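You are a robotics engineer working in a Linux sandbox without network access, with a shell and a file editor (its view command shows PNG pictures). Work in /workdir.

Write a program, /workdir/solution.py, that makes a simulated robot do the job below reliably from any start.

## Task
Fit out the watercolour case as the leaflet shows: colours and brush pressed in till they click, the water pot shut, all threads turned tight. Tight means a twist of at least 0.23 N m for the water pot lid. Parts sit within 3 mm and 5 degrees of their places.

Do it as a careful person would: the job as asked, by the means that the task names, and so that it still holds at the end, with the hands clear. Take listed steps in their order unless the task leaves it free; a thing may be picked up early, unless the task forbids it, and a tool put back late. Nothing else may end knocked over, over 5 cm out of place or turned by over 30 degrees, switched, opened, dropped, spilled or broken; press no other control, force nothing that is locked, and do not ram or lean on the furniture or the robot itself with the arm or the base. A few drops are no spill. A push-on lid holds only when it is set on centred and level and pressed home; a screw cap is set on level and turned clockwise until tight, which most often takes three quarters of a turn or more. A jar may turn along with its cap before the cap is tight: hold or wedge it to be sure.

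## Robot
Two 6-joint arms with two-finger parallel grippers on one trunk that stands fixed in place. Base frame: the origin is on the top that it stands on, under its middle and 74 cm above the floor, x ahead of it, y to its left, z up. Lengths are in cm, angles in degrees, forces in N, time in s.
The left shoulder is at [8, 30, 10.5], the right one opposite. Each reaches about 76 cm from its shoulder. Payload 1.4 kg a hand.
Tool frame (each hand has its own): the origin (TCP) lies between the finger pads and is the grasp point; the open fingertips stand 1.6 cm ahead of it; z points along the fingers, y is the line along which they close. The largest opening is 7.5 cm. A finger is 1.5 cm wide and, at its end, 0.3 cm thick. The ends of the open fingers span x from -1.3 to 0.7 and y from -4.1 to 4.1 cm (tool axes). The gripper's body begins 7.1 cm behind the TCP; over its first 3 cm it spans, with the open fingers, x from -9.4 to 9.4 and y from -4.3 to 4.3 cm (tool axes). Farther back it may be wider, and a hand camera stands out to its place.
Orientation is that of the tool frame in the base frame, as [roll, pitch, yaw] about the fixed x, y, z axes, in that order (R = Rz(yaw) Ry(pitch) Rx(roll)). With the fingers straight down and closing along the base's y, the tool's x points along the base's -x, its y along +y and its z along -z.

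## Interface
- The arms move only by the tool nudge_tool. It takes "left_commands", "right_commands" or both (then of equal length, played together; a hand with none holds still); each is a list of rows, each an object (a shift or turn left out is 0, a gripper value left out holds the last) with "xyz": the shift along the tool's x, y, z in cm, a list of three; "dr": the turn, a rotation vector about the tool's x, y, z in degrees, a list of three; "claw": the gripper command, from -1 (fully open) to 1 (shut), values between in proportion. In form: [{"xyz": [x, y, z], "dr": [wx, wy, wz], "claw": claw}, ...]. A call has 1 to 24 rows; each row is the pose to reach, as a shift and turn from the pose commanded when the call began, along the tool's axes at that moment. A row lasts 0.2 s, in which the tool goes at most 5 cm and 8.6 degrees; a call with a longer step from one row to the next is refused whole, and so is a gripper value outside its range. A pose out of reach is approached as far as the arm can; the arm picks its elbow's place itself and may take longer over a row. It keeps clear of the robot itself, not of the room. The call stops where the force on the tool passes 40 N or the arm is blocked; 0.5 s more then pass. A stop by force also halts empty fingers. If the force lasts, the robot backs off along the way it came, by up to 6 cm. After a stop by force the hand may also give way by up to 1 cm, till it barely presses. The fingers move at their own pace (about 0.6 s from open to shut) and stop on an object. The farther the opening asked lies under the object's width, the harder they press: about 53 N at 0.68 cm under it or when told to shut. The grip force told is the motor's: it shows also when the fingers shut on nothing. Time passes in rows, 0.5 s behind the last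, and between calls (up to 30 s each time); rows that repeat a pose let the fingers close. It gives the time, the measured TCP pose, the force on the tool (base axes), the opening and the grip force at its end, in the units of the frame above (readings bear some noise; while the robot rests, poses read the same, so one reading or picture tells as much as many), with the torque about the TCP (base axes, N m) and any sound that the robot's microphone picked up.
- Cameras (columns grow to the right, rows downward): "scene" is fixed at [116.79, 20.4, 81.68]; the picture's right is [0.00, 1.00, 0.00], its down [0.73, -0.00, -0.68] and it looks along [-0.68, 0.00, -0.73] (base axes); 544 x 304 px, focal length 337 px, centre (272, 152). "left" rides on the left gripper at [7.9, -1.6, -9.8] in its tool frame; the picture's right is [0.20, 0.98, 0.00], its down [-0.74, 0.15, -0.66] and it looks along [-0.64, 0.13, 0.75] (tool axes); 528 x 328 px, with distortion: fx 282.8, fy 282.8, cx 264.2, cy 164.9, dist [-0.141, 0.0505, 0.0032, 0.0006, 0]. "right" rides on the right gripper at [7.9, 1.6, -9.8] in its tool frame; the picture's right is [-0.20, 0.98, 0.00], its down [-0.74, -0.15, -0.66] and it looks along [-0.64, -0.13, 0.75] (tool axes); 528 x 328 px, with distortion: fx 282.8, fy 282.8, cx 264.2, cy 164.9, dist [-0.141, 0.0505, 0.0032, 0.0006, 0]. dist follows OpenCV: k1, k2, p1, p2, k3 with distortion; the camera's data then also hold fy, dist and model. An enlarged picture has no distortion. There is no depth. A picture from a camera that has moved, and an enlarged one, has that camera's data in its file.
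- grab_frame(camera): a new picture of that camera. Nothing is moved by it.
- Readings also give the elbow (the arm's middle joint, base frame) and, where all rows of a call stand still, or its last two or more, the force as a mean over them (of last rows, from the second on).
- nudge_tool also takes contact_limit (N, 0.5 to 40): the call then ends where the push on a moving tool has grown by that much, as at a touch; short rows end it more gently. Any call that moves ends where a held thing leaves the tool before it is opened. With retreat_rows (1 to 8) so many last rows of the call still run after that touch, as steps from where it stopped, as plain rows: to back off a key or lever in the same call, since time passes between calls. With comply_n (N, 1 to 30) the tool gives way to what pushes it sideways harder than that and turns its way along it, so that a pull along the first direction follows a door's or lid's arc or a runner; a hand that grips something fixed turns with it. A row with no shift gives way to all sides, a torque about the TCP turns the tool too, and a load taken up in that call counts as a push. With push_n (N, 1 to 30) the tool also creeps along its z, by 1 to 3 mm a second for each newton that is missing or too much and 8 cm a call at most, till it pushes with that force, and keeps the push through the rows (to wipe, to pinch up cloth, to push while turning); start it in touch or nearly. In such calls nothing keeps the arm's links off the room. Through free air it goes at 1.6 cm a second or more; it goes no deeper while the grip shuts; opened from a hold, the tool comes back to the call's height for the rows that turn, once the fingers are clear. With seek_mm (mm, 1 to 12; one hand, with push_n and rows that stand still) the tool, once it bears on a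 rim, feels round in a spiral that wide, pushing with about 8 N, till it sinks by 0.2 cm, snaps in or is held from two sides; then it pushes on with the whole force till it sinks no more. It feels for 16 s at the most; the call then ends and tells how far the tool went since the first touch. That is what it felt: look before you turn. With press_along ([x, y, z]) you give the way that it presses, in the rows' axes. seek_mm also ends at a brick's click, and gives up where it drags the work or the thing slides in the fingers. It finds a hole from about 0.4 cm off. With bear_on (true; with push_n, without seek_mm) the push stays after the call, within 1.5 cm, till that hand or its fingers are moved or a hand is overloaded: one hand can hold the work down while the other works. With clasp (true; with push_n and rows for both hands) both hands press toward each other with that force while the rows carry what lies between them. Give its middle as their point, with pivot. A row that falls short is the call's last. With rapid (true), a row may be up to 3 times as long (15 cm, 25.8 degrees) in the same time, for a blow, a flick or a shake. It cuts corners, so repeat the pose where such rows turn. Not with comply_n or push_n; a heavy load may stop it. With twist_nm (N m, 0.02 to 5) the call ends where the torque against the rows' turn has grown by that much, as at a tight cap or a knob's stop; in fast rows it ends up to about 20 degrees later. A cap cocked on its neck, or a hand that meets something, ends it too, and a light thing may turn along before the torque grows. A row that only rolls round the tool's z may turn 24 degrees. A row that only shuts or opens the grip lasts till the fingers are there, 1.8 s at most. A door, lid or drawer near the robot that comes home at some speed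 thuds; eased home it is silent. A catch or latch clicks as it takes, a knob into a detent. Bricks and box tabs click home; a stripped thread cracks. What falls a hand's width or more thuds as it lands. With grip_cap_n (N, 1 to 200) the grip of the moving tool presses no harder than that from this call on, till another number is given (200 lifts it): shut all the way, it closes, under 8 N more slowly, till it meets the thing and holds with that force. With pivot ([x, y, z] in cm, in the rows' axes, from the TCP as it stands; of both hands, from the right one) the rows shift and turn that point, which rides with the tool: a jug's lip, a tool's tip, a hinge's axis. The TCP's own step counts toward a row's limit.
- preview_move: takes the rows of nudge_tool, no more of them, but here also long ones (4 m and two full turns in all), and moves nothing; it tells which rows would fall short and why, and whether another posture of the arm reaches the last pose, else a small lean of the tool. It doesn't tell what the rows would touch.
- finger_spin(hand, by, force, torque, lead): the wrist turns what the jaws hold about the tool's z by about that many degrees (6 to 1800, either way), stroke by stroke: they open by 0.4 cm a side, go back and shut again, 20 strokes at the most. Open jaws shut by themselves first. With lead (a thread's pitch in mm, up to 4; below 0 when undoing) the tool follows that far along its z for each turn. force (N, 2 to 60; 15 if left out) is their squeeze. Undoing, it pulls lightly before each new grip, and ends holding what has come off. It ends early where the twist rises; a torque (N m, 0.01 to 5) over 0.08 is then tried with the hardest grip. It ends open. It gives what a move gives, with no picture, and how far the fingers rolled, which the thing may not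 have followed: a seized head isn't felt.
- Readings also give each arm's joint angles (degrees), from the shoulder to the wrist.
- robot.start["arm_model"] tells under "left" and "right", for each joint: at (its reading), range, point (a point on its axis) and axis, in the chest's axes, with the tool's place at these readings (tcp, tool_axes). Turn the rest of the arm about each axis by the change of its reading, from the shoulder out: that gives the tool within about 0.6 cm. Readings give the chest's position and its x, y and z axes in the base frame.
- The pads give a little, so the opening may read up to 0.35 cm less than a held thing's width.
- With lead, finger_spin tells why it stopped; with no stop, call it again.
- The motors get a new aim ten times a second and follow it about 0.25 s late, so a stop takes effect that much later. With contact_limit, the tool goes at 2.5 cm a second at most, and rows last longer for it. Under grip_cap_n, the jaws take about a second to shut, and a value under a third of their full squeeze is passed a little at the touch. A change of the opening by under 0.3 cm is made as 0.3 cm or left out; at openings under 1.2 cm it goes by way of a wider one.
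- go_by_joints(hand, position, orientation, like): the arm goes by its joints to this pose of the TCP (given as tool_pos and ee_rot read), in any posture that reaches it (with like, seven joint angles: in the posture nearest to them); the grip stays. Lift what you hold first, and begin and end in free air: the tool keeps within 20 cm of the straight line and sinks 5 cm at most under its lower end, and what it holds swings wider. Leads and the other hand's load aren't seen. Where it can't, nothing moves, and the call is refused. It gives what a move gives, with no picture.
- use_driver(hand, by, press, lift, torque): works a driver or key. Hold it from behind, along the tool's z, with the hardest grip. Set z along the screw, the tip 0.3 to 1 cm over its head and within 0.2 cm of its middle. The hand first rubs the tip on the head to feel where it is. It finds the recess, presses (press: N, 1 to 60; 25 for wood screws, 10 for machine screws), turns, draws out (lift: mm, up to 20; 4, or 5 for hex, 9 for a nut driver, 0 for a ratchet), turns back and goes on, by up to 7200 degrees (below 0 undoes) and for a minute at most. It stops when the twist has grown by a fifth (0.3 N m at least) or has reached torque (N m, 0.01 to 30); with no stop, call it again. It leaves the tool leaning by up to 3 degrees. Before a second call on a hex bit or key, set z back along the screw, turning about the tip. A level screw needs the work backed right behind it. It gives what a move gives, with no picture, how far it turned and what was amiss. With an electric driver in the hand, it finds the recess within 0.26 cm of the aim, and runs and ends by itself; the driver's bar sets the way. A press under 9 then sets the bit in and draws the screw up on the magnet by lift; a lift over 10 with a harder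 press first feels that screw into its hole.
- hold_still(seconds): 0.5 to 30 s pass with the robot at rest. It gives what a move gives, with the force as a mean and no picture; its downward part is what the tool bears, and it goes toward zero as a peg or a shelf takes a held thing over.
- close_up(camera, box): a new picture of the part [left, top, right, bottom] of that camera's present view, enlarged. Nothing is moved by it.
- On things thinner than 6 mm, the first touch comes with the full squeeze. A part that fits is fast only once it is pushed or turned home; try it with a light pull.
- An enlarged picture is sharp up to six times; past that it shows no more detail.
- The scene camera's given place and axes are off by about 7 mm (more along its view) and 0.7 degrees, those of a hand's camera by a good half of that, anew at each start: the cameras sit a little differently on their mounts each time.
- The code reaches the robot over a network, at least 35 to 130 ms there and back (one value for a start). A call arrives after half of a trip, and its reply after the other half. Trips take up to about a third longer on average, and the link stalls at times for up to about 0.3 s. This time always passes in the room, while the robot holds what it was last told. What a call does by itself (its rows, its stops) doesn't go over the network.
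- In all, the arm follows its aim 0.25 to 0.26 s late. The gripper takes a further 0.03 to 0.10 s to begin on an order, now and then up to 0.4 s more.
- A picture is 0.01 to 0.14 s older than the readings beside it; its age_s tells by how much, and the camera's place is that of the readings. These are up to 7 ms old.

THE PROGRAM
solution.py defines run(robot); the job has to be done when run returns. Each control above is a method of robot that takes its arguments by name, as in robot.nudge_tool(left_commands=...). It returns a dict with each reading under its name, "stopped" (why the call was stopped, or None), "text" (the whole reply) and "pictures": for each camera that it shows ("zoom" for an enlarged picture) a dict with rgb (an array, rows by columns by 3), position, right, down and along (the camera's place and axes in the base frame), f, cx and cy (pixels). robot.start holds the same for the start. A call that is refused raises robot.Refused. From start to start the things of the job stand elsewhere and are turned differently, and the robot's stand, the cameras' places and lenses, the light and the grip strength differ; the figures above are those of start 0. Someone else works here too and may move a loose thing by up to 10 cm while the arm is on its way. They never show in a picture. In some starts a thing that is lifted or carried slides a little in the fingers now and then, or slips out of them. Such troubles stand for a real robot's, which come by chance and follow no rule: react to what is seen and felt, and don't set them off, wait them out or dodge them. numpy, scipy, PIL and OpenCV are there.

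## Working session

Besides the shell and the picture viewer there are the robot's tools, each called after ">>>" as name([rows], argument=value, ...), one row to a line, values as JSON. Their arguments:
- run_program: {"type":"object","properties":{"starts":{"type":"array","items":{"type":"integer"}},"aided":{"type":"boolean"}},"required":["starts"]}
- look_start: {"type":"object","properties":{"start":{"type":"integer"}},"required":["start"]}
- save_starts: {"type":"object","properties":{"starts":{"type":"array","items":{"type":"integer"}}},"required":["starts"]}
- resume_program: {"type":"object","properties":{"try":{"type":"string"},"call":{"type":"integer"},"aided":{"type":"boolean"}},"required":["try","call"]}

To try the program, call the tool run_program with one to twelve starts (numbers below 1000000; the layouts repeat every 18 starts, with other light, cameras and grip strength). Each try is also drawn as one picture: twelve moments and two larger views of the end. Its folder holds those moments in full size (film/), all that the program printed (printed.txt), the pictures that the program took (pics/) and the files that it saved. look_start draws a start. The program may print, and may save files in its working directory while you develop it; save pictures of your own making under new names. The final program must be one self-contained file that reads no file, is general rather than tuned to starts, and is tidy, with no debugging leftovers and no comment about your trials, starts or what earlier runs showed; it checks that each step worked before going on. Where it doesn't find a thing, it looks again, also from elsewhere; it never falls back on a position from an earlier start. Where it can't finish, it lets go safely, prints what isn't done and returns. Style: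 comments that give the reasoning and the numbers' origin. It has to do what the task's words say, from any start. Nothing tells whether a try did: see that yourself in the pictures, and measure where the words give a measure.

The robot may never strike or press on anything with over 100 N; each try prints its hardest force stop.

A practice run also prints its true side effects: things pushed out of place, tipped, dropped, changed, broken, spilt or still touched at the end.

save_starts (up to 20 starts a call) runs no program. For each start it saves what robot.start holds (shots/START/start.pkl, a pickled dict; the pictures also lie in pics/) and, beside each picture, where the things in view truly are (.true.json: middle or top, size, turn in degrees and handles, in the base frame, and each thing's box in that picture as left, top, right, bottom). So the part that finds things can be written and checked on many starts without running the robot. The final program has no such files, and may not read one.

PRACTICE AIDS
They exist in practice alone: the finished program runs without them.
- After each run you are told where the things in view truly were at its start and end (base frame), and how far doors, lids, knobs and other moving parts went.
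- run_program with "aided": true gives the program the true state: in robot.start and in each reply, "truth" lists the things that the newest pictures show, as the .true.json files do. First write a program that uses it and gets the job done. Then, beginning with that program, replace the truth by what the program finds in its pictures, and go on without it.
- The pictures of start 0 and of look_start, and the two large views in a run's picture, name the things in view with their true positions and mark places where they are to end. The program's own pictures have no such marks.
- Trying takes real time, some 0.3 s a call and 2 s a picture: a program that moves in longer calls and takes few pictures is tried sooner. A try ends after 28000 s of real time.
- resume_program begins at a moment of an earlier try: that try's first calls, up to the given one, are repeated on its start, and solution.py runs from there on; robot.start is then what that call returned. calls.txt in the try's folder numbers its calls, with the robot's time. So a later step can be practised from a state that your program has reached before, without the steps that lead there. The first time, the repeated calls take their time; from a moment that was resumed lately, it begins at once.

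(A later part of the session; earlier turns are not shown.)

>>> run_program(starts=[500,501,502,503,504,505,506,507,508,509,510,511])

```text
start 500: the program ran to its end; ended at 612 s after 494 calls; force stops 0; side effects: none; picture: runs/075_start500/film.png
truly, at the start (base frame, cm): watercolour case middle [48.3, -39.6, 1.5], turned -48.0 degrees; water pot middle [69.9, -42.1, 2.2], turned -45.0 degrees; watercolour block middle [31.2, -30.9, 0.8], turned -80.0 degrees; watercolour block middle [30.2, -12.7, 0.8], turned -6.0 degrees; watercolour block middle [34.7, -20.0, 0.8], turned -26.0 degrees; watercolour block middle [51.4, -60.3, 0.8], turned -49.0 degrees; watercolour block middle [44.4, -18.4, 0.8], turned -45.0 degrees; watercolour block middle [66.0, -68.0, 0.8], turned -73.0 degrees; watercolour block middle [22.1, -29.2, 0.8], turned -45.0 degrees; watercolour block middle [35.9, -27.4, 0.8], turned -63.0 degrees; watercolour block middle [47.3, -58.2, 0.8], turned -48.0 degrees; watercolour block middle [18.8, -25.4, 0.8], turned -49.0 degrees; water pot lid middle [61.8, -53.0, 0.7], turned 128.0 degrees; travel brush middle [54.0, -25.1, 1.8], turned -38.0 degrees; etching press drive gear middle [51.1, 29.8, 7.0], turned to 0.0 degrees (shut 0.0, open 360.0); etching press roller middle [66.2, 45.0, 16.3], turned to 0.0 degrees (shut 0.0, open 360.0)
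truly, at the end (base frame, cm): watercolour case middle [48.2, -39.6, 1.5], turned -48.0 degrees; water pot middle [69.9, -42.1, 2.2], turned -45.0 degrees; watercolour block middle [44.2, -28.6, 1.9], turned -48.0 degrees; watercolour block middle [46.8, -31.5, 1.9], turned -48.0 degrees; watercolour block middle [49.4, -34.4, 1.9], turned -48.0 degrees; watercolour block middle [52.1, -37.3, 1.9], turned -49.0 degrees; watercolour block middle [54.7, -40.2, 1.9], turned -48.0 degrees; watercolour block middle [40.4, -32.0, 1.9], turned -49.0 degrees; watercolour block middle [43.0, -34.9, 1.9], turned -48.0 degrees; watercolour block middle [45.6, -37.8, 1.9], turned -49.0 degrees; watercolour block middle [48.2, -40.7, 1.9], turned -47.0 degrees; watercolour block middle [50.8, -43.6, 1.9], turned -48.0 degrees; water pot lid middle [61.8, -53.0, 0.7], turned 128.0 degrees; travel brush middle [54.0, -25.2, 1.8], turned -39.0 degrees; etching press drive gear middle [51.1, 29.8, 7.0], turned to 0.0 degrees (shut 0.0, open 360.0); brush rest middle [53.5, -24.7, 0.9], turned -39.0 degrees
truly, parts that move: etching press drive gear turns from 0 (shut) to 360 (open) degrees: 0 at the start, 0 to 0 on the way, 0 at the end; etching press roller turns from 0 (shut) to 360 (open) degrees: 0 at the start, 0 to 0 on the way, 0 at the end
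click_in: the grip missed the brush
click_in: the brush is out of reach
click_in: the brush is out of reach
click_in: the brush is out of reach
click_in: the brush is out of reach
click_in: the brush is out of reach
click_in: the brush is out of reach
click_in: the brush is out of reach
click_in: the brush is out of reach
click_in: the brush is out of reach
click_in: the brush is out of reach
click_in: the brush is out of reach
ready_other_hand: no room to look at the case
ready_other_hand: no room to look at the case
ready_other_hand: no room to look at the case
ready_other_hand: no room to look at the case
ready_other_hand: no room to look at the case
ready_other_hand: no room to look at the case
Not done: the pot's lid is not on tight.
Not in place: brush, shut pot

start 501: the program ran to its end; ended at 917 s after 680 calls; force stops 0; side effects: none; picture: runs/075_start501/film.png
truly, at the start (base frame, cm): watercolour case middle [48.3, 27.1, 1.5], turned 63.0 degrees; water pot middle [55.7, 50.7, 2.2], turned 52.0 degrees; watercolour block middle [37.5, 5.9, 0.8], turned 33.0 degrees; watercolour block middle [19.3, 8.9, 0.8], turned 61.0 degrees; watercolour block middle [22.9, 12.8, 0.8], turned 79.0 degrees; watercolour block middle [71.1, 35.0, 0.8], turned 64.0 degrees; watercolour block middle [25.2, 21.4, 0.8], turned 56.0 degrees; watercolour block middle [71.9, 47.0, 0.8], turned 31.0 degrees; watercolour block middle [30.2, 4.2, 0.8], turned 50.0 degrees; watercolour block middle [32.3, 12.0, 0.8], turned 73.0 degrees; watercolour block middle [62.0, 45.7, 0.8], turned 58.0 degrees; watercolour block middle [28.8, 16.6, 0.8], turned 24.0 degrees; water pot lid middle [63.3, 58.0, 0.7], turned -149.0 degrees; travel brush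 middle [38.4, 39.7, 1.8], turned 40.0 degrees; watercolour leaflet middle [30.4, 53.5, 13.3], turned 47.0 degrees; brush rest middle [37.9, 39.3, 0.9], turned 40.0 degrees
truly, at the end (base frame, cm): watercolour case middle [48.2, 27.2, 1.5], turned 63.0 degrees; water pot middle [50.5, 37.3, 3.8], turned 61.0 degrees; watercolour block middle [39.4, 19.5, 1.9], turned -117.0 degrees; watercolour block middle [41.1, 23.0, 1.9], turned 64.0 degrees; watercolour block middle [42.9, 26.4, 1.9], turned -117.0 degrees; watercolour block middle [44.7, 29.9, 1.9], turned 64.0 degrees; watercolour block middle [46.5, 33.4, 1.9], turned 63.0 degrees; watercolour block middle [44.0, 17.1, 1.9], turned 62.0 degrees; watercolour block middle [45.8, 20.6, 1.9], turned -117.0 degrees; watercolour block middle [47.5, 24.1, 1.9], turned 63.0 degrees; watercolour block middle [49.3, 27.5, 1.9], turned 62.0 degrees; watercolour block middle [51.1, 31.0, 1.9], turned 63.0 degrees; water pot lid middle [50.5, 37.3, 5.9], turned 29.0 degrees; travel brush middle [53.2, 24.5, 2.7], turned 63.0 degrees; watercolour leaflet middle [28.2, 56.3, 13.3], turned 39.0 degrees; brush rest middle [37.9, 39.3, 0.9], turned 40.0 degrees
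All parts are in place.

start 502: the program ran to its end; ended at 764 s after 560 calls; force stops 0; side effects: none; picture: runs/075_start502/film.png
truly, at the start (base frame, cm): watercolour case middle [43.3, -33.7, 1.5], turned -42.0 degrees; water pot middle [59.9, -46.7, 2.2], turned -67.0 degrees; watercolour block middle [21.7, -27.3, 0.8], turned -72.0 degrees; watercolour block middle [30.1, -6.7, 0.8], turned -43.0 degrees; watercolour block middle [38.5, -7.4, 0.8], turned -36.0 degrees; watercolour block middle [48.6, -57.8, 0.8], turned -45.0 degrees; watercolour block middle [37.4, -14.0, 0.8], turned -26.0 degrees; watercolour block middle [63.1, -61.6, 0.8], turned -31.0 degrees; watercolour block middle [28.3, -12.4, 0.8], turned -41.0 degrees; watercolour block middle [21.8, -19.7, 0.8], turned -20.0 degrees; watercolour block middle [40.4, -52.0, 0.8], turned -50.0 degrees; watercolour block middle [9.8, -15.6, 0.8], turned -33.0 degrees; water pot lid middle [68.7, -50.3, 0.7], turned 126.0 degrees; travel brush middle [59.0, -31.7, 1.8], turned -42.0 degrees; etching press drive gear middle [44.0, 36.9, 7.0], turned to 0.0 degrees (shut 0.0, open 360.0); etching press roller middle [59.1, 52.0, 16.3], turned to 0.0 degrees (shut 0.0, open 360.0)
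truly, at the end (base frame, cm): watercolour case middle [37.9, -36.1, 1.5], turned -42.0 degrees; water pot middle [47.2, -41.0, 3.8], turned 19.0 degrees; watercolour block middle [32.8, -25.6, 1.9], turned -42.0 degrees; watercolour block middle [35.7, -28.2, 1.9], turned -41.0 degrees; watercolour block middle [38.6, -30.8, 1.9], turned -42.0 degrees; watercolour block middle [41.5, -33.4, 1.9], turned -42.0 degrees; watercolour block middle [44.4, -36.0, 1.9], turned -42.0 degrees; watercolour block middle [29.3, -29.5, 1.9], turned -42.0 degrees; watercolour block middle [32.2, -32.1, 1.9], turned 138.0 degrees; watercolour block middle [35.1, -34.7, 1.9], turned -42.0 degrees; watercolour block middle [38.0, -37.3, 1.9], turned 138.0 degrees; watercolour block middle [40.9, -39.9, 1.9], turned -42.0 degrees; water pot lid middle [47.2, -41.0, 5.9], turned -85.0 degrees; travel brush middle [34.1, -40.2, 2.7], turned -42.0 degrees; etching press drive gear middle [44.0, 36.9, 7.0], turned to 0.0 degrees (shut 0.0, open 360.0)
truly, parts that move: etching press drive gear turns from 0 (shut) to 360 (open) degrees: 0 at the start, 0 to 0 on the way, 0 at the end; etching press roller turns from 0 (shut) to 360 (open) degrees: 0 at the start, 0 to 0 on the way, 0 at the end
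All parts are in place.

start 503: the program ran to its end; ended at 671 s after 513 calls; force stops 0; side effects: none; picture: runs/075_start503/film.png
truly, at the start (base frame, cm): watercolour case middle [43.7, -33.8, 1.5], turned -38.0 degrees; water pot middle [60.9, -43.9, 2.2], turned -24.0 degrees; watercolour block middle [21.7, -30.0, 0.8], turned -60.0 degrees; watercolour block middle [23.5, -20.4, 0.8], turned -22.0 degrees; watercolour block middle [23.5, -9.2, 0.8], turned -25.0 degrees; watercolour block middle [46.0, -56.9, 0.8], turned -20.0 degrees; watercolour block middle [25.7, -13.2, 0.8], turned -47.0 degrees; watercolour block middle [72.9, -55.5, 0.8], turned -76.0 degrees; watercolour block middle [15.3, -21.8, 0.8], turned -24.0 degrees; watercolour block middle [46.9, -14.6, 0.8], turned -89.0 degrees; watercolour block middle [41.4, -50.1, 0.8], turned -60.0 degrees; watercolour block middle [20.4, -24.7, 0.8], turned -37.0 degrees; water pot lid middle [61.5, -59.2, 0.7], turned 132.0 degrees; travel brush middle [56.7, -27.2, 1.8], turned -51.0 degrees; etching press drive gear middle [44.0, 36.9, 7.0], turned to 0.0 degrees (shut 0.0, open 360.0); etching press roller middle [59.1, 52.0, 16.3], turned to 0.0 degrees (shut 0.0, open 360.0)
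truly, at the end (base frame, cm): watercolour case middle [43.7, -33.8, 1.5], turned -38.0 degrees; water pot middle [53.2, -38.0, 3.8], turned -140.0 degrees; watercolour block middle [37.8, -23.6, 1.9], turned -38.0 degrees; watercolour block middle [40.9, -26.0, 1.9], turned -38.0 degrees; watercolour block middle [44.0, -28.4, 1.9], turned -38.0 degrees; watercolour block middle [47.0, -30.8, 1.9], turned -37.0 degrees; watercolour block middle [50.1, -33.2, 1.9], turned 142.0 degrees; watercolour block middle [34.6, -27.6, 1.9], turned -38.0 degrees; watercolour block middle [37.7, -30.1, 1.9], turned -38.0 degrees; watercolour block middle [40.8, -32.5, 1.9], turned -38.0 degrees; watercolour block middle [43.8, -34.9, 1.9], turned -38.0 degrees; watercolour block middle [46.9, -37.3, 1.9], turned -38.0 degrees; water pot lid middle [53.2, -38.0, 5.9], turned -1.0 degrees; travel brush middle [40.1, -38.1, 2.7], turned -38.0 degrees; etching press drive gear middle [44.0, 36.9, 7.0], turned to 0.0 degrees (shut 0.0, open 360.0)
truly, parts that move: etching press drive gear turns from 0 (shut) to 360 (open) degrees: 0 at the start, 0 to 0 on the way, 0 at the end; etching press roller turns from 0 (shut) to 360 (open) degrees: 0 at the start, 0 to 0 on the way, 0 at the end
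click_in: the pink doesn't go into its place
All parts are in place.

start 504: the program ran to its end; ended at 866 s after 628 calls; force stops 0; side effects: none; picture: runs/075_start504/film.png
truly, at the start (base frame, cm): watercolour case middle [46.6, 30.1, 1.5], turned 45.0 degrees; water pot middle [57.9, 46.5, 2.2], turned 51.0 degrees; watercolour block middle [51.6, 10.6, 0.8], turned 32.0 degrees; watercolour block middle [34.1, 2.2, 0.8], turned 56.0 degrees; watercolour block middle [24.4, 10.3, 0.8], turned 75.0 degrees; watercolour block middle [68.8, 44.0, 0.8], turned 57.0 degrees; watercolour block middle [18.4, 20.9, 0.8], turned 61.0 degrees; watercolour block middle [81.0, 39.8, 0.8], turned 73.0 degrees; watercolour block middle [35.4, 13.5, 0.8], turned 72.0 degrees; watercolour block middle [27.0, 16.9, 0.8], turned 21.0 degrees; watercolour block middle [64.9, 30.8, 0.8], turned 37.0 degrees; watercolour block middle [29.0, -5.3, 0.8], turned 57.0 degrees; water pot lid middle [59.9, 59.4, 0.7], turned -116.0 degrees; travel brush middle [45.1, 46.8, 1.8], turned 47.0 degrees; brush rest middle [44.6, 46.3, 0.9], turned 47.0 degrees; watercolour leaflet middle [29.2, 56.3, 13.3], turned 39.0 degrees
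truly, at the end (base frame, cm): watercolour case middle [46.7, 30.2, 1.5], turned 45.0 degrees; water pot middle [52.0, 39.1, 3.8], turned 123.0 degrees; watercolour block middle [35.8, 25.6, 1.9], turned 45.0 degrees; watercolour block middle [38.6, 28.4, 1.9], turned -134.0 degrees; watercolour block middle [41.4, 31.1, 1.9], turned -135.0 degrees; watercolour block middle [44.1, 33.9, 1.9], turned 44.0 degrees; watercolour block middle [46.9, 36.6, 1.9], turned -134.0 degrees; watercolour block middle [39.5, 22.0, 1.9], turned -135.0 degrees; watercolour block middle [42.3, 24.7, 1.9], turned -135.0 degrees; watercolour block middle [45.0, 27.4, 1.9], turned 45.0 degrees; watercolour block middle [47.8, 30.2, 1.9], turned 45.0 degrees; watercolour block middle [50.6, 32.9, 1.9], turned 45.0 degrees; water pot lid middle [52.0, 39.1, 5.9], turned -69.0 degrees; travel brush middle [50.5, 26.1, 2.7], turned 45.0 degrees; watercolour leaflet middle [29.2, 56.3, 13.3], turned 39.0 degrees; brush rest middle [44.6, 46.3, 0.9], turned 47.0 degrees
click_in: the yellow doesn't click
All parts are in place.

start 505: the program ran to its end; ended at 840 s after 675 calls; force stops 0; side effects: none; picture: runs/075_start505/film.png
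truly, at the start (base frame, cm): watercolour case middle [43.5, -33.6, 1.5], turned -60.0 degrees; water pot middle [67.0, -37.1, 2.2], turned -19.0 degrees; watercolour block middle [26.6, -23.1, 0.8], turned -65.0 degrees; watercolour block middle [27.3, -4.5, 0.8], turned -16.0 degrees; watercolour block middle [26.6, -11.5, 0.8], turned -40.0 degrees; watercolour block middle [50.1, -62.4, 0.8], turned -26.0 degrees; watercolour block middle [45.3, -11.9, 0.8], turned -53.0 degrees; watercolour block middle [58.9, -52.1, 0.8], turned -37.0 degrees; watercolour block middle [21.4, -31.7, 0.8], turned -26.0 degrees; watercolour block middle [31.1, -15.1, 0.8], turned -52.0 degrees; watercolour block middle [39.8, -50.9, 0.8], turned -73.0 degrees; watercolour block middle [14.9, -27.8, 0.8], turned -68.0 degrees; water pot lid middle [65.6, -55.1, 0.7], turned 152.0 degrees; travel brush middle [52.8, -22.3, 1.8], turned -46.0 degrees; etching press drive gear middle [44.0, 36.9, 7.0], turned to 0.0 degrees (shut 0.0, open 360.0); etching press roller middle [59.1, 52.0, 16.3], turned to 0.0 degrees (shut 0.0, open 360.0)
truly, at the end (base frame, cm): watercolour case middle [47.4, -38.9, 1.5], turned -60.0 degrees; water pot middle [54.8, -46.4, 3.8], turned -179.0 degrees; watercolour block middle [45.7, -27.3, 1.9], turned -59.0 degrees; watercolour block middle [47.7, -30.7, 1.9], turned -58.0 degrees; watercolour block middle [49.7, -34.0, 1.9], turned -60.0 degrees; watercolour block middle [51.7, -37.4, 1.9], turned -60.0 degrees; watercolour block middle [53.6, -40.8, 1.9], turned -60.0 degrees; watercolour block middle [41.3, -29.9, 1.9], turned -60.0 degrees; watercolour block middle [43.2, -33.3, 1.9], turned -59.0 degrees; watercolour block middle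 [45.2, -36.6, 1.9], turned -60.0 degrees; watercolour block middle [47.2, -40.0, 1.9], turned -60.0 degrees; watercolour block middle [49.1, -43.4, 1.9], turned 120.0 degrees; water pot lid middle [54.8, -46.4, 5.9], turned 33.0 degrees; travel brush middle [42.5, -41.6, 2.7], turned -60.0 degrees; etching press drive gear middle [44.0, 36.9, 7.0], turned to 0.0 degrees (shut 0.0, open 360.0); brush rest middle [52.4, -21.7, 0.9], turned -46.0 degrees
truly, parts that move: etching press drive gear turns from 0 (shut) to 360 (open) degrees: 0 at the start, 0 to 0 on the way, 0 at the end; etching press roller turns from 0 (shut) to 360 (open) degrees: 0 at the start, 0 to 0 on the way, 0 at the end
click_in: the black doesn't go into its place
All parts are in place.

start 506: the program ran to its end; ended at 927 s after 682 calls; force stops 0; side effects: none; picture: runs/075_start506/film.png
truly, at the start (base frame, cm): watercolour case middle [46.8, 27.6, 1.5], turned 29.0 degrees; water pot middle [67.9, 35.3, 2.2], turned 46.0 degrees; watercolour block middle [35.3, 10.6, 0.8], turned 15.0 degrees; watercolour block middle [12.9, 11.9, 0.8], turned 89.0 degrees; watercolour block middle [24.3, 11.7, 0.8], turned 57.0 degrees; watercolour block middle [73.1, 40.8, 0.8], turned 48.0 degrees; watercolour block middle [18.1, 22.2, 0.8], turned 55.0 degrees; watercolour block middle [72.3, 56.2, 0.8], turned 70.0 degrees; watercolour block middle [47.8, 6.5, 0.8], turned 33.0 degrees; watercolour block middle [28.3, 16.2, 0.8], turned 72.0 degrees; watercolour block middle [59.9, 42.0, 0.8], turned 66.0 degrees; watercolour block middle [16.2, 6.7, 0.8], turned 15.0 degrees; water pot lid middle [68.3, 50.9, 0.7], turned -130.0 degrees; travel brush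 middle [39.2, 40.3, 1.8], turned 49.0 degrees; brush rest middle [38.8, 39.8, 0.9], turned 49.0 degrees; watercolour leaflet middle [31.5, 54.6, 13.3], turned 48.0 degrees
truly, at the end (base frame, cm): watercolour case middle [46.8, 27.6, 1.5], turned 29.0 degrees; water pot middle [54.4, 34.8, 3.8], turned 105.0 degrees; watercolour block middle [35.1, 26.1, 1.9], turned 28.0 degrees; watercolour block middle [38.5, 28.0, 1.9], turned -151.0 degrees; watercolour block middle [41.9, 29.9, 1.9], turned -151.0 degrees; watercolour block middle [45.3, 31.8, 1.9], turned 29.0 degrees; watercolour block middle [48.8, 33.7, 1.9], turned 28.0 degrees; watercolour block middle [37.7, 21.6, 1.9], turned -152.0 degrees; watercolour block middle [41.1, 23.5, 1.9], turned 29.0 degrees; watercolour block middle [44.5, 25.4, 1.9], turned -152.0 degrees; watercolour block middle [47.9, 27.3, 1.9], turned 28.0 degrees; watercolour block middle [51.3, 29.2, 1.9], turned -151.0 degrees; water pot lid middle [54.4, 34.8, 5.9], turned -2.0 degrees; travel brush middle [49.4, 22.6, 2.7], turned 30.0 degrees; watercolour leaflet middle [29.4, 57.5, 13.3], turned 40.0 degrees; brush rest middle [38.8, 39.8, 0.9], turned 49.0 degrees
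All parts are in place.

start 507: the program ran to its end; ended at 737 s after 565 calls; force stops 0; side effects: none; picture: runs/075_start507/film.png
truly, at the start (base frame, cm): watercolour case middle [43.7, -32.4, 1.5], turned -38.0 degrees; water pot middle [61.6, -29.9, 2.2], turned -56.0 degrees; watercolour block middle [25.0, -39.3, 0.8], turned -52.0 degrees; watercolour block middle [14.2, -17.4, 0.8], turned -64.0 degrees; watercolour block middle [26.5, -5.3, 0.8], turned -68.0 degrees; watercolour block middle [60.6, -47.8, 0.8], turned -29.0 degrees; watercolour block middle [36.5, -8.6, 0.8], turned -70.0 degrees; watercolour block middle [73.4, -51.2, 0.8], turned -77.0 degrees; watercolour block middle [23.8, -16.4, 0.8], turned -47.0 degrees; watercolour block middle [31.5, -17.1, 0.8], turned -44.0 degrees; watercolour block middle [42.7, -50.0, 0.8], turned -93.0 degrees; watercolour block middle [21.5, -23.2, 0.8], turned -63.0 degrees; water pot lid middle [65.2, -57.7, 0.7], turned 155.0 degrees; travel brush middle [52.7, -18.3, 1.8], turned -19.0 degrees; etching press drive gear middle [44.0, 36.9, 7.0], turned to 0.0 degrees (shut 0.0, open 360.0); watercolour leaflet middle [62.2, -4.5, 13.3], turned -45.0 degrees
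truly, at the end (base frame, cm): watercolour case middle [43.6, -32.4, 1.5], turned -38.0 degrees; water pot middle [53.2, -36.5, 3.8], turned -109.0 degrees; watercolour block middle [37.7, -22.3, 1.9], turned -38.0 degrees; watercolour block middle [40.8, -24.7, 1.9], turned -37.0 degrees; watercolour block middle [43.9, -27.0, 1.9], turned 142.0 degrees; watercolour block middle [47.0, -29.4, 1.9], turned -38.0 degrees; watercolour block middle [50.0, -31.8, 1.9], turned 143.0 degrees; watercolour block middle [34.5, -26.4, 1.9], turned -38.0 degrees; watercolour block middle [37.6, -28.8, 1.9], turned -37.0 degrees; watercolour block middle [40.7, -31.2, 1.9], turned -38.0 degrees; watercolour block middle [43.8, -33.5, 1.9], turned -37.0 degrees; watercolour block middle [46.9, -35.9, 1.9], turned -37.0 degrees; water pot lid middle [53.2, -36.5, 5.9], turned 71.0 degrees; travel brush middle [40.1, -36.8, 2.7], turned -38.0 degrees; etching press drive gear middle [44.0, 36.9, 7.0], turned to 0.0 degrees (shut 0.0, open 360.0)
truly, parts that move: etching press drive gear turns from 0 (shut) to 360 (open) degrees: 0 at the start, 0 to 0 on the way, 0 at the end; etching press roller turns from 0 (shut) to 360 (open) degrees: 0 at the start, 0 to 0 on the way, 0 at the end
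All parts are in place.

start 508: the program ran to its end; ended at 860 s after 669 calls; force stops 0; side effects: none; picture: runs/075_start508/film.png
truly, at the start (base frame, cm): watercolour case middle [41.1, -40.9, 1.5], turned -48.0 degrees; water pot middle [62.4, -45.9, 2.2], turned -58.0 degrees; watercolour block middle [25.2, -27.8, 0.8], turned -57.0 degrees; watercolour block middle [19.5, -13.4, 0.8], turned -46.0 degrees; watercolour block middle [22.0, -17.1, 0.8], turned -20.0 degrees; watercolour block middle [46.0, -62.8, 0.8], turned -50.0 degrees; watercolour block middle [35.2, -18.6, 0.8], turned -35.0 degrees; watercolour block middle [63.8, -66.5, 0.8], turned -70.0 degrees; watercolour block middle [14.9, -35.7, 0.8], turned -18.0 degrees; watercolour block middle [31.0, -25.0, 0.8], turned -40.0 degrees; watercolour block middle [42.2, -60.3, 0.8], turned -46.0 degrees; watercolour block middle [15.8, -24.7, 0.8], turned -99.0 degrees; water pot lid middle [65.6, -55.9, 0.7], turned 170.0 degrees; travel brush middle [44.6, -27.9, 1.8], turned -40.0 degrees; etching press drive gear middle [44.0, 29.8, 7.0], turned to 0.0 degrees (shut 0.0, open 360.0); etching press roller middle [59.1, 45.0, 16.3], turned to 0.0 degrees (shut 0.0, open 360.0)
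truly, at the end (base frame, cm): watercolour case middle [41.1, -40.9, 1.5], turned -48.0 degrees; water pot middle [49.8, -46.6, 3.8], turned -162.0 degrees; watercolour block middle [37.0, -29.9, 1.9], turned -48.0 degrees; watercolour block middle [39.7, -32.8, 1.9], turned -48.0 degrees; watercolour block middle [42.3, -35.6, 1.9], turned -48.0 degrees; watercolour block middle [44.9, -38.5, 1.9], turned -48.0 degrees; watercolour block middle [47.5, -41.4, 1.9], turned -48.0 degrees; watercolour block middle [33.2, -33.3, 1.9], turned -48.0 degrees; watercolour block middle [35.8, -36.2, 1.9], turned 134.0 degrees; watercolour block middle [38.4, -39.1, 1.9], turned -48.0 degrees; watercolour block middle [41.0, -42.0, 1.9], turned -49.0 degrees; watercolour block middle [43.6, -44.9, 1.9], turned -48.0 degrees; water pot lid middle [49.8, -46.6, 5.9], turned 103.0 degrees; travel brush middle [36.8, -44.5, 2.7], turned -49.0 degrees; etching press drive gear middle [44.0, 29.8, 7.0], turned to 0.0 degrees (shut 0.0, open 360.0); brush rest middle [44.1, -27.5, 0.9], turned -40.0 degrees
truly, parts that move: etching press drive gear turns from 0 (shut) to 360 (open) degrees: 0 at the start, 0 to 0 on the way, 0 at the end; etching press roller turns from 0 (shut) to 360 (open) degrees: 0 at the start, 0 to 0 on the way, 0 at the end
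click_in: the brown doesn't go into its place
click_in: the fingers don't get round the blue
All parts are in place.

start 509: the program ran to its end; ended at 1123 s after 744 calls; force stops 0; side effects: none; picture: runs/075_start509/film.png
truly, at the start (base frame, cm): watercolour case middle [48.5, 29.7, 1.5], turned 40.0 degrees; water pot middle [58.8, 47.7, 2.2], turned 28.0 degrees; watercolour block middle [51.0, 12.9, 0.8], turned 36.0 degrees; watercolour block middle [18.1, 7.3, 0.8], turned 45.0 degrees; watercolour block middle [20.7, 11.7, 0.8], turned 61.0 degrees; watercolour block middle [71.9, 38.3, 0.8], turned 57.0 degrees; watercolour block middle [25.3, 15.3, 0.8], turned 31.0 degrees; watercolour block middle [74.6, 44.7, 0.8], turned 67.0 degrees; watercolour block middle [46.8, 7.1, 0.8], turned 46.0 degrees; watercolour block middle [37.6, 11.0, 0.8], turned 32.0 degrees; watercolour block middle [62.9, 21.7, 0.8], turned 51.0 degrees; watercolour block middle [40.8, 3.4, 0.8], turned 66.0 degrees; water pot lid middle [65.6, 40.7, 0.7], turned -142.0 degrees; travel brush middle [40.4, 38.6, 1.8], turned 37.0 degrees; brush rest middle [39.8, 38.2, 0.9], turned 37.0 degrees; watercolour leaflet middle [30.6, 54.8, 13.3], turned 35.0 degrees
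truly, at the end (base frame, cm): watercolour case middle [48.2, 29.7, 1.5], turned 40.0 degrees; water pot middle [54.2, 38.2, 3.8], turned -41.0 degrees; watercolour block middle [37.0, 26.1, 1.9], turned 40.0 degrees; watercolour block middle [40.0, 28.6, 1.9], turned -140.0 degrees; watercolour block middle [43.0, 31.1, 1.9], turned -140.0 degrees; watercolour block middle [46.0, 33.6, 1.9], turned 39.0 degrees; watercolour block middle [49.0, 36.1, 1.9], turned 40.0 degrees; watercolour block middle [40.4, 22.1, 1.9], turned 40.0 degrees; watercolour block middle [43.3, 24.6, 1.9], turned 40.0 degrees; watercolour block middle [46.3, 27.1, 1.9], turned 40.0 degrees; watercolour block middle [49.3, 29.6, 1.9], turned 40.0 degrees; watercolour block middle [52.3, 32.1, 1.9], turned 40.0 degrees; water pot lid middle [54.2, 38.2, 5.9], turned -46.0 degrees; travel brush middle [51.7, 25.4, 2.7], turned 40.0 degrees; watercolour leaflet middle [30.6, 54.8, 13.3], turned 35.0 degrees; brush rest middle [39.8, 38.2, 0.9], turned 37.0 degrees
All parts are in place.

start 510: the program ran to its end; ended at 632 s after 472 calls; force stops 0; side effects: none; picture: runs/075_start510/film.png
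truly, at the start (base frame, cm): watercolour case middle [21.7, -20.0, 1.5], turned -98.0 degrees; water pot middle [29.8, -39.8, 2.2], turned -81.0 degrees; watercolour block middle [15.0, 3.2, 0.8], turned -118.0 degrees; watercolour block middle [24.5, 17.4, 0.8], turned -44.0 degrees; watercolour block middle [15.7, -2.2, 0.8], turned -82.0 degrees; watercolour block middle [35.4, 2.3, 0.8], turned -117.0 degrees; watercolour block middle [9.3, -51.7, 0.8], turned -84.0 degrees; watercolour block middle [17.1, 10.1, 0.8], turned -63.0 degrees; watercolour block middle [22.7, 1.4, 0.8], turned -105.0 degrees; watercolour block middle [20.1, -38.9, 0.8], turned -125.0 degrees; watercolour block middle [9.1, 2.3, 0.8], turned -69.0 degrees; water pot lid middle [32.4, -47.0, 0.7], turned 118.0 degrees; travel brush middle [34.0, -25.8, 1.8], turned -90.0 degrees; watercolour leaflet middle [51.5, -22.2, 13.3], turned -87.0 degrees; brush rest middle [34.0, -25.2, 0.9], turned -90.0 degrees; etching press drive gear middle [72.2, 30.0, 7.0], turned to 0.0 degrees (shut 0.0, open 360.0)
truly, at the end (base frame, cm): watercolour case middle [21.6, -20.1, 1.5], turned -98.0 degrees; water pot middle [22.7, -30.4, 3.8], turned 178.0 degrees; watercolour block middle [27.5, -9.9, 1.9], turned -98.0 degrees; watercolour block middle [26.9, -13.7, 1.9], turned 81.0 degrees; watercolour block middle [26.4, -17.6, 1.9], turned -98.0 degrees; watercolour block middle [25.9, -21.5, 1.9], turned 82.0 degrees; watercolour block middle [25.3, -25.3, 1.9], turned 82.0 degrees; watercolour block middle [22.3, -9.2, 1.9], turned 82.0 degrees; watercolour block middle [21.8, -13.0, 1.9], turned -98.0 degrees; watercolour block middle [21.2, -16.9, 1.9], turned 82.0 degrees; watercolour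 block middle [20.7, -20.7, 1.9], turned -98.0 degrees; watercolour block middle [20.2, -24.6, 1.9], turned -98.0 degrees; water pot lid middle [22.7, -30.4, 5.9], turned 2.0 degrees; travel brush middle [16.1, -19.1, 2.7], turned -99.0 degrees; brush rest middle [34.0, -25.2, 0.9], turned -90.0 degrees; watercolour leaflet middle [51.5, -22.2, 13.3], turned -87.0 degrees
truly, parts that move: etching press drive gear turns from 0 (shut) to 360 (open) degrees: 0 at the start, 0 to 0 on the way, 0 at the end
All parts are in place.

start 511: the program ran to its end; ended at 1595 s after 954 calls; force stops 0; side effects: none; picture: runs/075_start511/film.png
truly, at the start (base frame, cm): watercolour case middle [22.2, -19.7, 1.5], turned -98.0 degrees; water pot middle [35.4, -39.1, 2.2], turned -98.0 degrees; watercolour block middle [7.5, -4.0, 0.8], turned -130.0 degrees; watercolour block middle [34.0, 17.5, 0.8], turned -55.0 degrees; watercolour block middle [34.2, 10.8, 0.8], turned -60.0 degrees; watercolour block middle [28.7, -38.0, 0.8], turned -57.0 degrees; watercolour block middle [31.1, 1.4, 0.8], turned -54.0 degrees; watercolour block middle [9.6, -42.8, 0.8], turned -84.0 degrees; watercolour block middle [18.0, 0.0, 0.8], turned -74.0 degrees; watercolour block middle [23.6, 4.6, 0.8], turned -110.0 degrees; watercolour block middle [18.9, -42.2, 0.8], turned -122.0 degrees; watercolour block middle [24.2, 17.3, 0.8], turned -114.0 degrees; water pot lid middle [35.4, -49.2, 0.7], turned 81.0 degrees; travel brush middle [38.3, -19.5, 1.8], turned -107.0 degrees; brush rest middle [38.5, -18.9, 0.9], turned -107.0 degrees; watercolour leaflet middle [55.3, -7.6, 13.3], turned -89.0 degrees
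truly, at the end (base frame, cm): watercolour case middle [22.3, -19.7, 1.5], turned -99.0 degrees; water pot middle [35.4, -39.1, 2.2], turned -98.0 degrees; watercolour block middle [28.3, -9.6, 1.9], turned 82.0 degrees; watercolour block middle [27.7, -13.4, 1.9], turned 82.0 degrees; watercolour block middle [27.1, -17.3, 1.9], turned 82.0 degrees; watercolour block middle [28.7, -38.0, 0.8], turned -57.0 degrees; watercolour block middle [26.0, -25.0, 1.9], turned 81.0 degrees; watercolour block middle [23.2, -8.8, 1.9], turned 81.0 degrees; watercolour block middle [22.6, -12.7, 1.9], turned -98.0 degrees; watercolour block middle [22.0, -16.5, 1.9], turned 82.0 degrees; watercolour block middle [21.4, -20.4, 1.9], turned 81.0 degrees; watercolour block middle [20.8, -24.2, 1.9], turned -98.0 degrees; water pot lid middle [35.4, -49.2, 0.7], turned 81.0 degrees; travel brush middle [16.8, -18.7, 2.7], turned -99.0 degrees; brush rest middle [38.5, -18.9, 0.9], turned -107.0 degrees
truly, parts that move: etching press drive gear turns from 0 (shut) to 360 (open) degrees: 0 at the start, 0 to 0 on the way, 0 at the end
click_in: the leaflet is in the way
click_in: the leaflet is in the way
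click_in: the leaflet is in the way
click_in: the leaflet is in the way
click_in: the leaflet is in the way
click_in: the leaflet is in the way
click_in: the orange doesn't go into its place
click_in: the orange doesn't go into its place
click_in: the yellow doesn't go into its place
click_in: the teal doesn't go into its place
click_in: the leaflet is in the way
click_in: the leaflet is in the way
click_in: the leaflet is in the way
click_in: the leaflet is in the way
click_in: the leaflet is in the way
click_in: the leaflet is in the way
click_in: the leaflet is in the way
click_in: the leaflet is in the way
click_in: the leaflet is in the way
click_in: the leaflet is in the way
shut_pot: the pot is nowhere to be seen
shut_pot: the pot is nowhere to be seen
shut_pot: the pot is nowhere to be seen
shut_pot: the pot is nowhere to be seen
shut_pot: the pot is nowhere to be seen
shut_pot: the pot is nowhere to be seen
Not done: the pot's lid is not on tight.
Not in place: pink, shut pot
```

View /workdir/runs/075_start500/film.png

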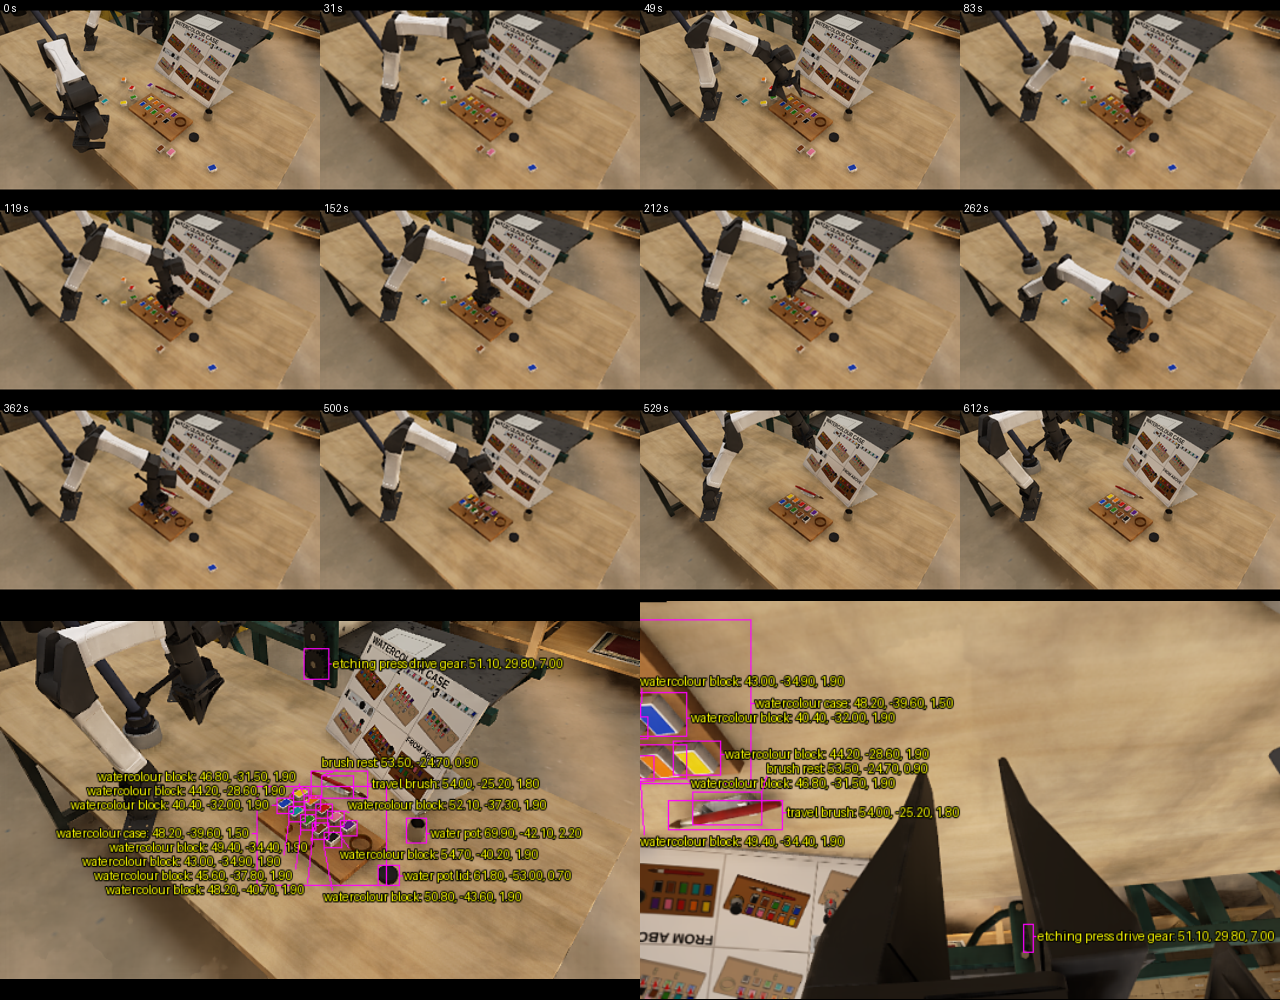

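View /workdir/runs/075_start511/film.png

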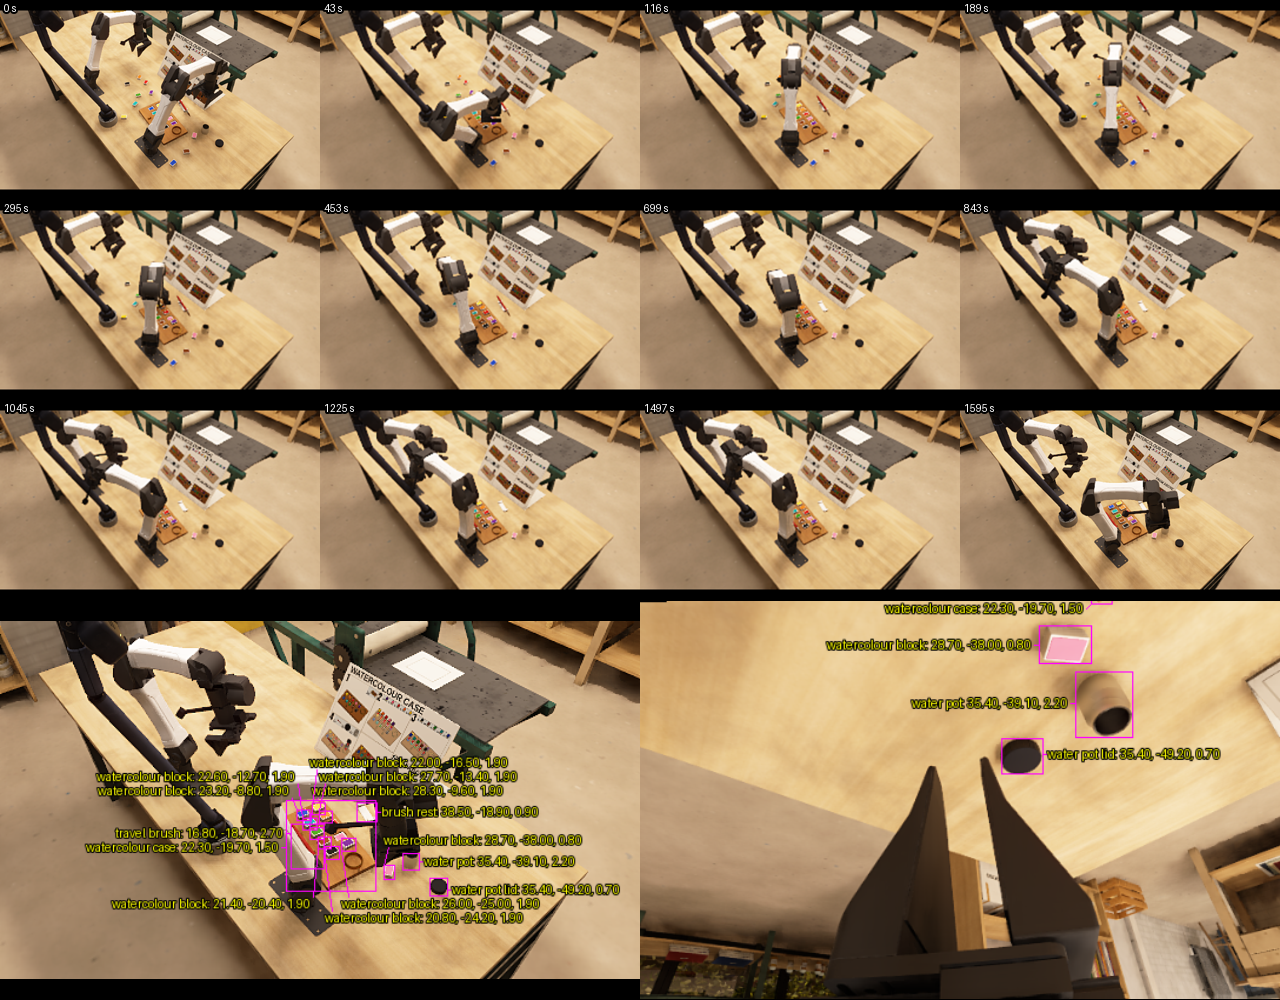

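```bash
cd /workdir; ls runs/075_start500/pics | head -8; ls runs/075_start500/pics | wc -l; ls runs/075_start511/pics | wc -l; cat dev/lib.py; cat dev/log.py; cat mk; ls dev tmp | tr '\n' ' '
```

```text
000_left.json
000_left.png
000_right.json
000_right.png
000_scene.json
000_scene.png
001_scene.json
001_scene.png
182
510
import glob,pickle,json,time,sys
exec(''.join(open(f).read() for f in sorted(glob.glob('/workdir/src/*.py'))))
np.set_printoptions(precision=2,suppress=True,linewidth=170)
def wr(im,f='tmp/a.png'): cv2.imwrite(f,np.ascontiguousarray(np.clip(im,0,255).astype(np.uint8)[...,::-1]))
def tile(ims,c):
    H=max(i.shape[0] for i in ims);W=max(i.shape[1] for i in ims)
    ims=[np.pad(i,((0,H-i.shape[0]),(0,W-i.shape[1]),(0,0))) for i in ims]
    ims+=[ims[0]*0]*(-len(ims)%c)
    return np.vstack([np.hstack(ims[i:i+c]) for i in range(0,len(ims),c)])
def things(s):
    d={}
    for c in ('scene','left','right'):
        for t in json.load(open(f'/workdir/shots/{s%18}/pics/000_{c}.true.json'))['things']:
            if 'size' in t: d.setdefault((t['name'],tuple(t['centre'])),t)
    return list(d.values())
def draw(im,v,P,col=(255,0,255),closed=True,k=1):
    cv2.polylines(im,[np.round(np.clip((v.pixels(P)+.5)*k-.5,-3000,3000)*8).astype(np.int32)],closed,col,1,cv2.LINE_AA,3)
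exec(open('/workdir/dev/layouts.py').read())
def vload(f):
    d=json.load(open(f[:-4]+'.json'));d['rgb']=cv2.imread(f)[...,::-1];return View(d)

class Fake:
    class Refused(Exception): pass
    def __init__(self, s): self.start = pickle.load(open(f'/workdir/shots/{s}/start.pkl', 'rb'))
def load(run, call, pic=None):
    """a Job from a saved state, without a robot; the hands stand tucked, or as in the logged moves"""
    d0 = glob.glob(f'/workdir/runs/{run}')[0]
    d = pickle.load(open(f'{d0}/state_{call:04d}.pkl' if call is not None else f'{d0}/state.pkl', 'rb'))
    w = Job(Fake(0)); side = d.pop('side')
    w.hand, w.other = sorted(w.hands.values(), key=lambda h: h.side != side)
    for s, v in d.pop('HANDS').items(): vars(w.hands[s]).update(v)
    vars(w).update(d)
    t = 1e9 if call is None else float(open(f'{d0}/calls.txt').read().splitlines()[max(call - 1, 0)].split()[1]) + .2
    for m in pickle.load(open(f'{d0}/moves.pkl', 'rb')):
        if m['t'] <= t: w.hands[m['side']].read = m['read']
    return w
def pics(run): return [l for l in pickle.load(open(glob.glob(f'/workdir/runs/{run}')[0] + '/log.pkl', 'rb')) if l[0] == 'pic']
def why(w, poses, opening, without):
    """which obstacle limits each pose"""
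    for T in poses:
        for up in (0, w.RISE):
            q = inverse(w.hand.base, shifted(T, up * UP))
            if not w.hand.room(q) > 0: print('  tilt %.0f up %d reach' % (tilt_of(T), up), q); continue
            pts, rad = arm_balls(w.hand.base, q, hand_balls(w.hand.side, opening))
            g = {n: min((distance(pts, o) - rad).min() for o in solids_of(n, P)) for n, P in w.things.items() if n not in without}
            n = min(g, key=g.get); k = min(((distance(pts, o) - rad).min(), (distance(pts, o) - rad).argmin()) for o in solids_of(n, w.things[n]))[1]
            print('  tilt %.0f up %d' % (tilt_of(T), up), q, n, '%.1f' % g[n], 'ball', k, len(rad), w.space(opening, without, False).gaps(q).T)


import pickle, time, traceback
np.set_printoptions(precision=2, suppress=True, linewidth=170)
import sys
TEXT = []; LOG = []; MOVES = []; TAG = ['']; W = []
def save(): pickle.dump(TEXT, open('text.pkl', 'wb')); pickle.dump(LOG, open('log.pkl', 'wb')); pickle.dump(MOVES, open('moves.pkl', 'wb'))
def pack(v): return dict(rgb=v.rgb.astype(np.uint8),right=v.T[:3,0],down=v.T[:3,1],along=v.T[:3,2],position=v.eye,f=v.f[0],fy=v.f[1],cx=v.centre[0]+.5,cy=v.centre[1]+.5,dist=v.dist)
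_look = Hand.look
def _logged(self):
    v = _look(self); w = W and W[0]
    LOG.append(('pic', pack(v), self.pose, self.opening, TAG[0], dict(w.things) if W else None, W and w.in_hand, W and set(w.seated), W and w.held, self.reply['t'], LAST[0])); return v
Hand.look = _logged
LAST = [None]; CALLS = [0]
_ga = Link.__getattr__
def _getattr(self, control):
    f = _ga(self, control)
    def call(**k):
        CALLS[0] += 1
        r = f(**k)
        if 'truth' in r: LAST[0] = r['truth']
        s = W[0].hand.side if W else 'left'
        TEXT.append((CALLS[0], control, r.get('t'), [l for l in r['text'].splitlines() if l.startswith('heard')], r.get(s + '_tool_pos'), r.get(s + '_wrist_force'), r.get(s + '_gripper_width'), W and W[0].hand.pose[:3, 3], sys._getframe(2).f_code.co_name))
        if r['stopped']: print('  STOP', CALLS[0], r.get('t'), r['stopped'])
        for l in r['text'].splitlines():
            if l.startswith('heard') and 'snap' not in l: print('  ', CALLS[0], r.get('t'), l)
        return r
    return call
Link.__getattr__ = _getattr
_follow = Hand.follow
def _lfollow(self, way, pace=1.0, press=0.0, **k):
    before = self.read; sense0 = self.sense; r = _follow(self, way, pace, press, **k)
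    import sys
    if self.aim is not None: MOVES.append(dict(side=self.side, before=before, read=self.read, aims=self.aims, miss=self.miss, sense=self.sense, sense0=sense0, pace=pace, press=press, by=sys._getframe(1).f_code.co_name, t=self.reply['t'], lag=self.lag.copy(), held=W and W[0].held))
    return r
Hand.follow = _lfollow
def keep(w, name='state.pkl'):
    d = {k: v for k, v in vars(w).items() if k not in ('robot', 'hands', 'hand', 'other', 'view')}
    d['side'] = w.hand.side; d['HANDS'] = {s: {k: getattr(h, k) for k in ('errors', 'lag', 'mount', 'frame', 'grip', 'sense')} for s, h in w.hands.items()}
    pickle.dump(d, open(name, 'wb'))
def revive(robot, path):
    r = robot.hold_still(seconds=0.5)
    robot.start = {**r, 'pictures': {s: robot.grab_frame(camera=s)['pictures'][s] for s in MIRROR}}
    w = Job(robot); d = pickle.load(open(path, 'rb')); side = d.pop('side')
    w.hand, w.other = sorted(w.hands.values(), key=lambda h: h.side != side)
    for s, v in d.pop('HANDS').items(): vars(w.hands[s]).update(v)
    vars(w).update(d)
    for n in LOOSE: w.doubts.setdefault(n, 2)
    return w
_init = Job.__init__
def _linit(self, robot): _init(self, robot); W[:] = [self]
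Job.__init__ = _linit
def traced(cls, name, show=lambda *a, **k: ''):
    f = getattr(cls, name)
    def g(self, *a, **k):
        print(' .', CALLS[0], name, show(self, *a, **k), end=''); return f(self, *a, **k)
    g.__name__ = name; setattr(cls, name, g)
traced(Job, 'search', lambda s, n: n); traced(Job, 'drag', lambda s, n, T, d: '%s %s t%.0f %s' % (n, s.things[n][:2, 3].round(), tilt_of(T), d[:2].round())); traced(Job, 'set_down', lambda s, n: s.held); traced(Job, 'press_on_top'); traced(Job, 'put_aside', lambda s, n, a: n); traced(Job, 'ease_leaflet_back'); traced(Job, 'look_at_case'); traced(Job, 'tighten')
traced(Job, 'pick', lambda s, n, G, w: 'r%.0f t%.0f' % (norm(s.things[n][:2, 3] - WAIST[s.hand.side][:2]), tilt_of(s.things[n] @ G)))
_see_load = Job.see_load
def _lsee(self, view):
    a = self.in_hand; _see_load(self, view); d = untwist(self.in_hand @ inv(a)); d[:3] = self.in_hand[:3, 3] - a[:3, 3]
    if norm(d[:3]) > 0.3 or norm(d[3:]) > 3.5: print('  . slid', CALLS[0], self.held, d)
Job.see_load = _lsee
_attempt = Job.attempt
def _lattempt(self, step, *a):
    TAG[0] = a[0] if a else step.__name__
    keep(self, 'state_%04d.pkl' % CALLS[0]); t0 = time.process_time()
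    print('\n==' if not a else ' ==', CALLS[0], '%.0f' % self.hand.reply['t'], *(a or [step.__name__]), end='')
    return _attempt(self, step, *a)
Job.attempt = _lattempt
_run = run
def run(robot):
    try: _run(robot)
    finally: keep(W[0]); save(); print('calls', CALLS[0], 'cpu %.0f' % time.process_time())
def DEBUG(w, tag):
    if isinstance(tag, Exception):
        if not isinstance(tag, Trouble): print(''.join(traceback.format_exception(tag)[-4:]))
    else: print('', ','.join('%.2f' % x for x in tag[1:]), end='')
#!/bin/sh
cd /workdir; cat src/*.py "$@" > solution.py; python3 -m pyflakes solution.py 2>/dev/null; python3 -m py_compile solution.py
dev: data.py dry.py dry2.py e1.py e10.py e11.py e12.py e13.py e14.py e15.py e16.py e17.py e18.py e19.py e2.py e20.py e21.py e22.py e23.py e24.py e3.py e30.py e4.py e5.py e6.py e7.py e8.py e9.py ed.py explib.py layouts.py lib.py log.py pics.py vis0.py  tmp: a.png b.png b1.py b2.py ba.pkl callpics.py cams.pkl cols.pkl counter d1.py d1.txt d10.py d11.py d12.py d13.py d14.py d2.py d3.py d4.py d5.py d6.py d7.py d8.py d9.py dm.py dm1.txt dm2.txt dm3.py dm4.py e.py e1.py ed1.py ed2.py ed3.py ed4.py edit1.py edit2.py edit3.py edit4.py edit5.py edit6.py edit7.py f1.py final_v1.py final_v2.py fits.pkl g1.py g2.py g3.py g4.py g5.py h1.py h2.py held.pkl jumps.py k1.py k2.py kin0.py l0.png l1.png l1.py lay.py m0.png m1.png m2.py mklay.py mont.py obs.pkl p1.py paints.pkl q1.py q10.py q11.py q12.py q13.py q14.pkl q14.py q15.py q16.py q17.py q18.py q19.py q2.py q20.py q21.py q22.py q23.py q24.py q25.py q26.py q27.py q3.py q30.py q31.py q32.py q33.py q34.py q4.py q40.py q41.py q42.py q43.py q44.py q45.py q46.py q5.py q6.py q7.py q8.py q9.py r24.pkl reach.py round.pkl s1.py s2.pkl s2.py show.py sounds.py src_before_wrap t1.py t10.py t11.py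 t12.py t13.py t14.py t15.py t16.py t17.py t18.py t19.py t2.py t20.py t21.py t22.py t23.py t24.py t25.py t26.py t27.py t28.py t29.py t3.py t30.py t4.py t5.py t6.py t7.py t8.py t9.py tr.py tx.py undef.py wrap.py z.pkl 
```

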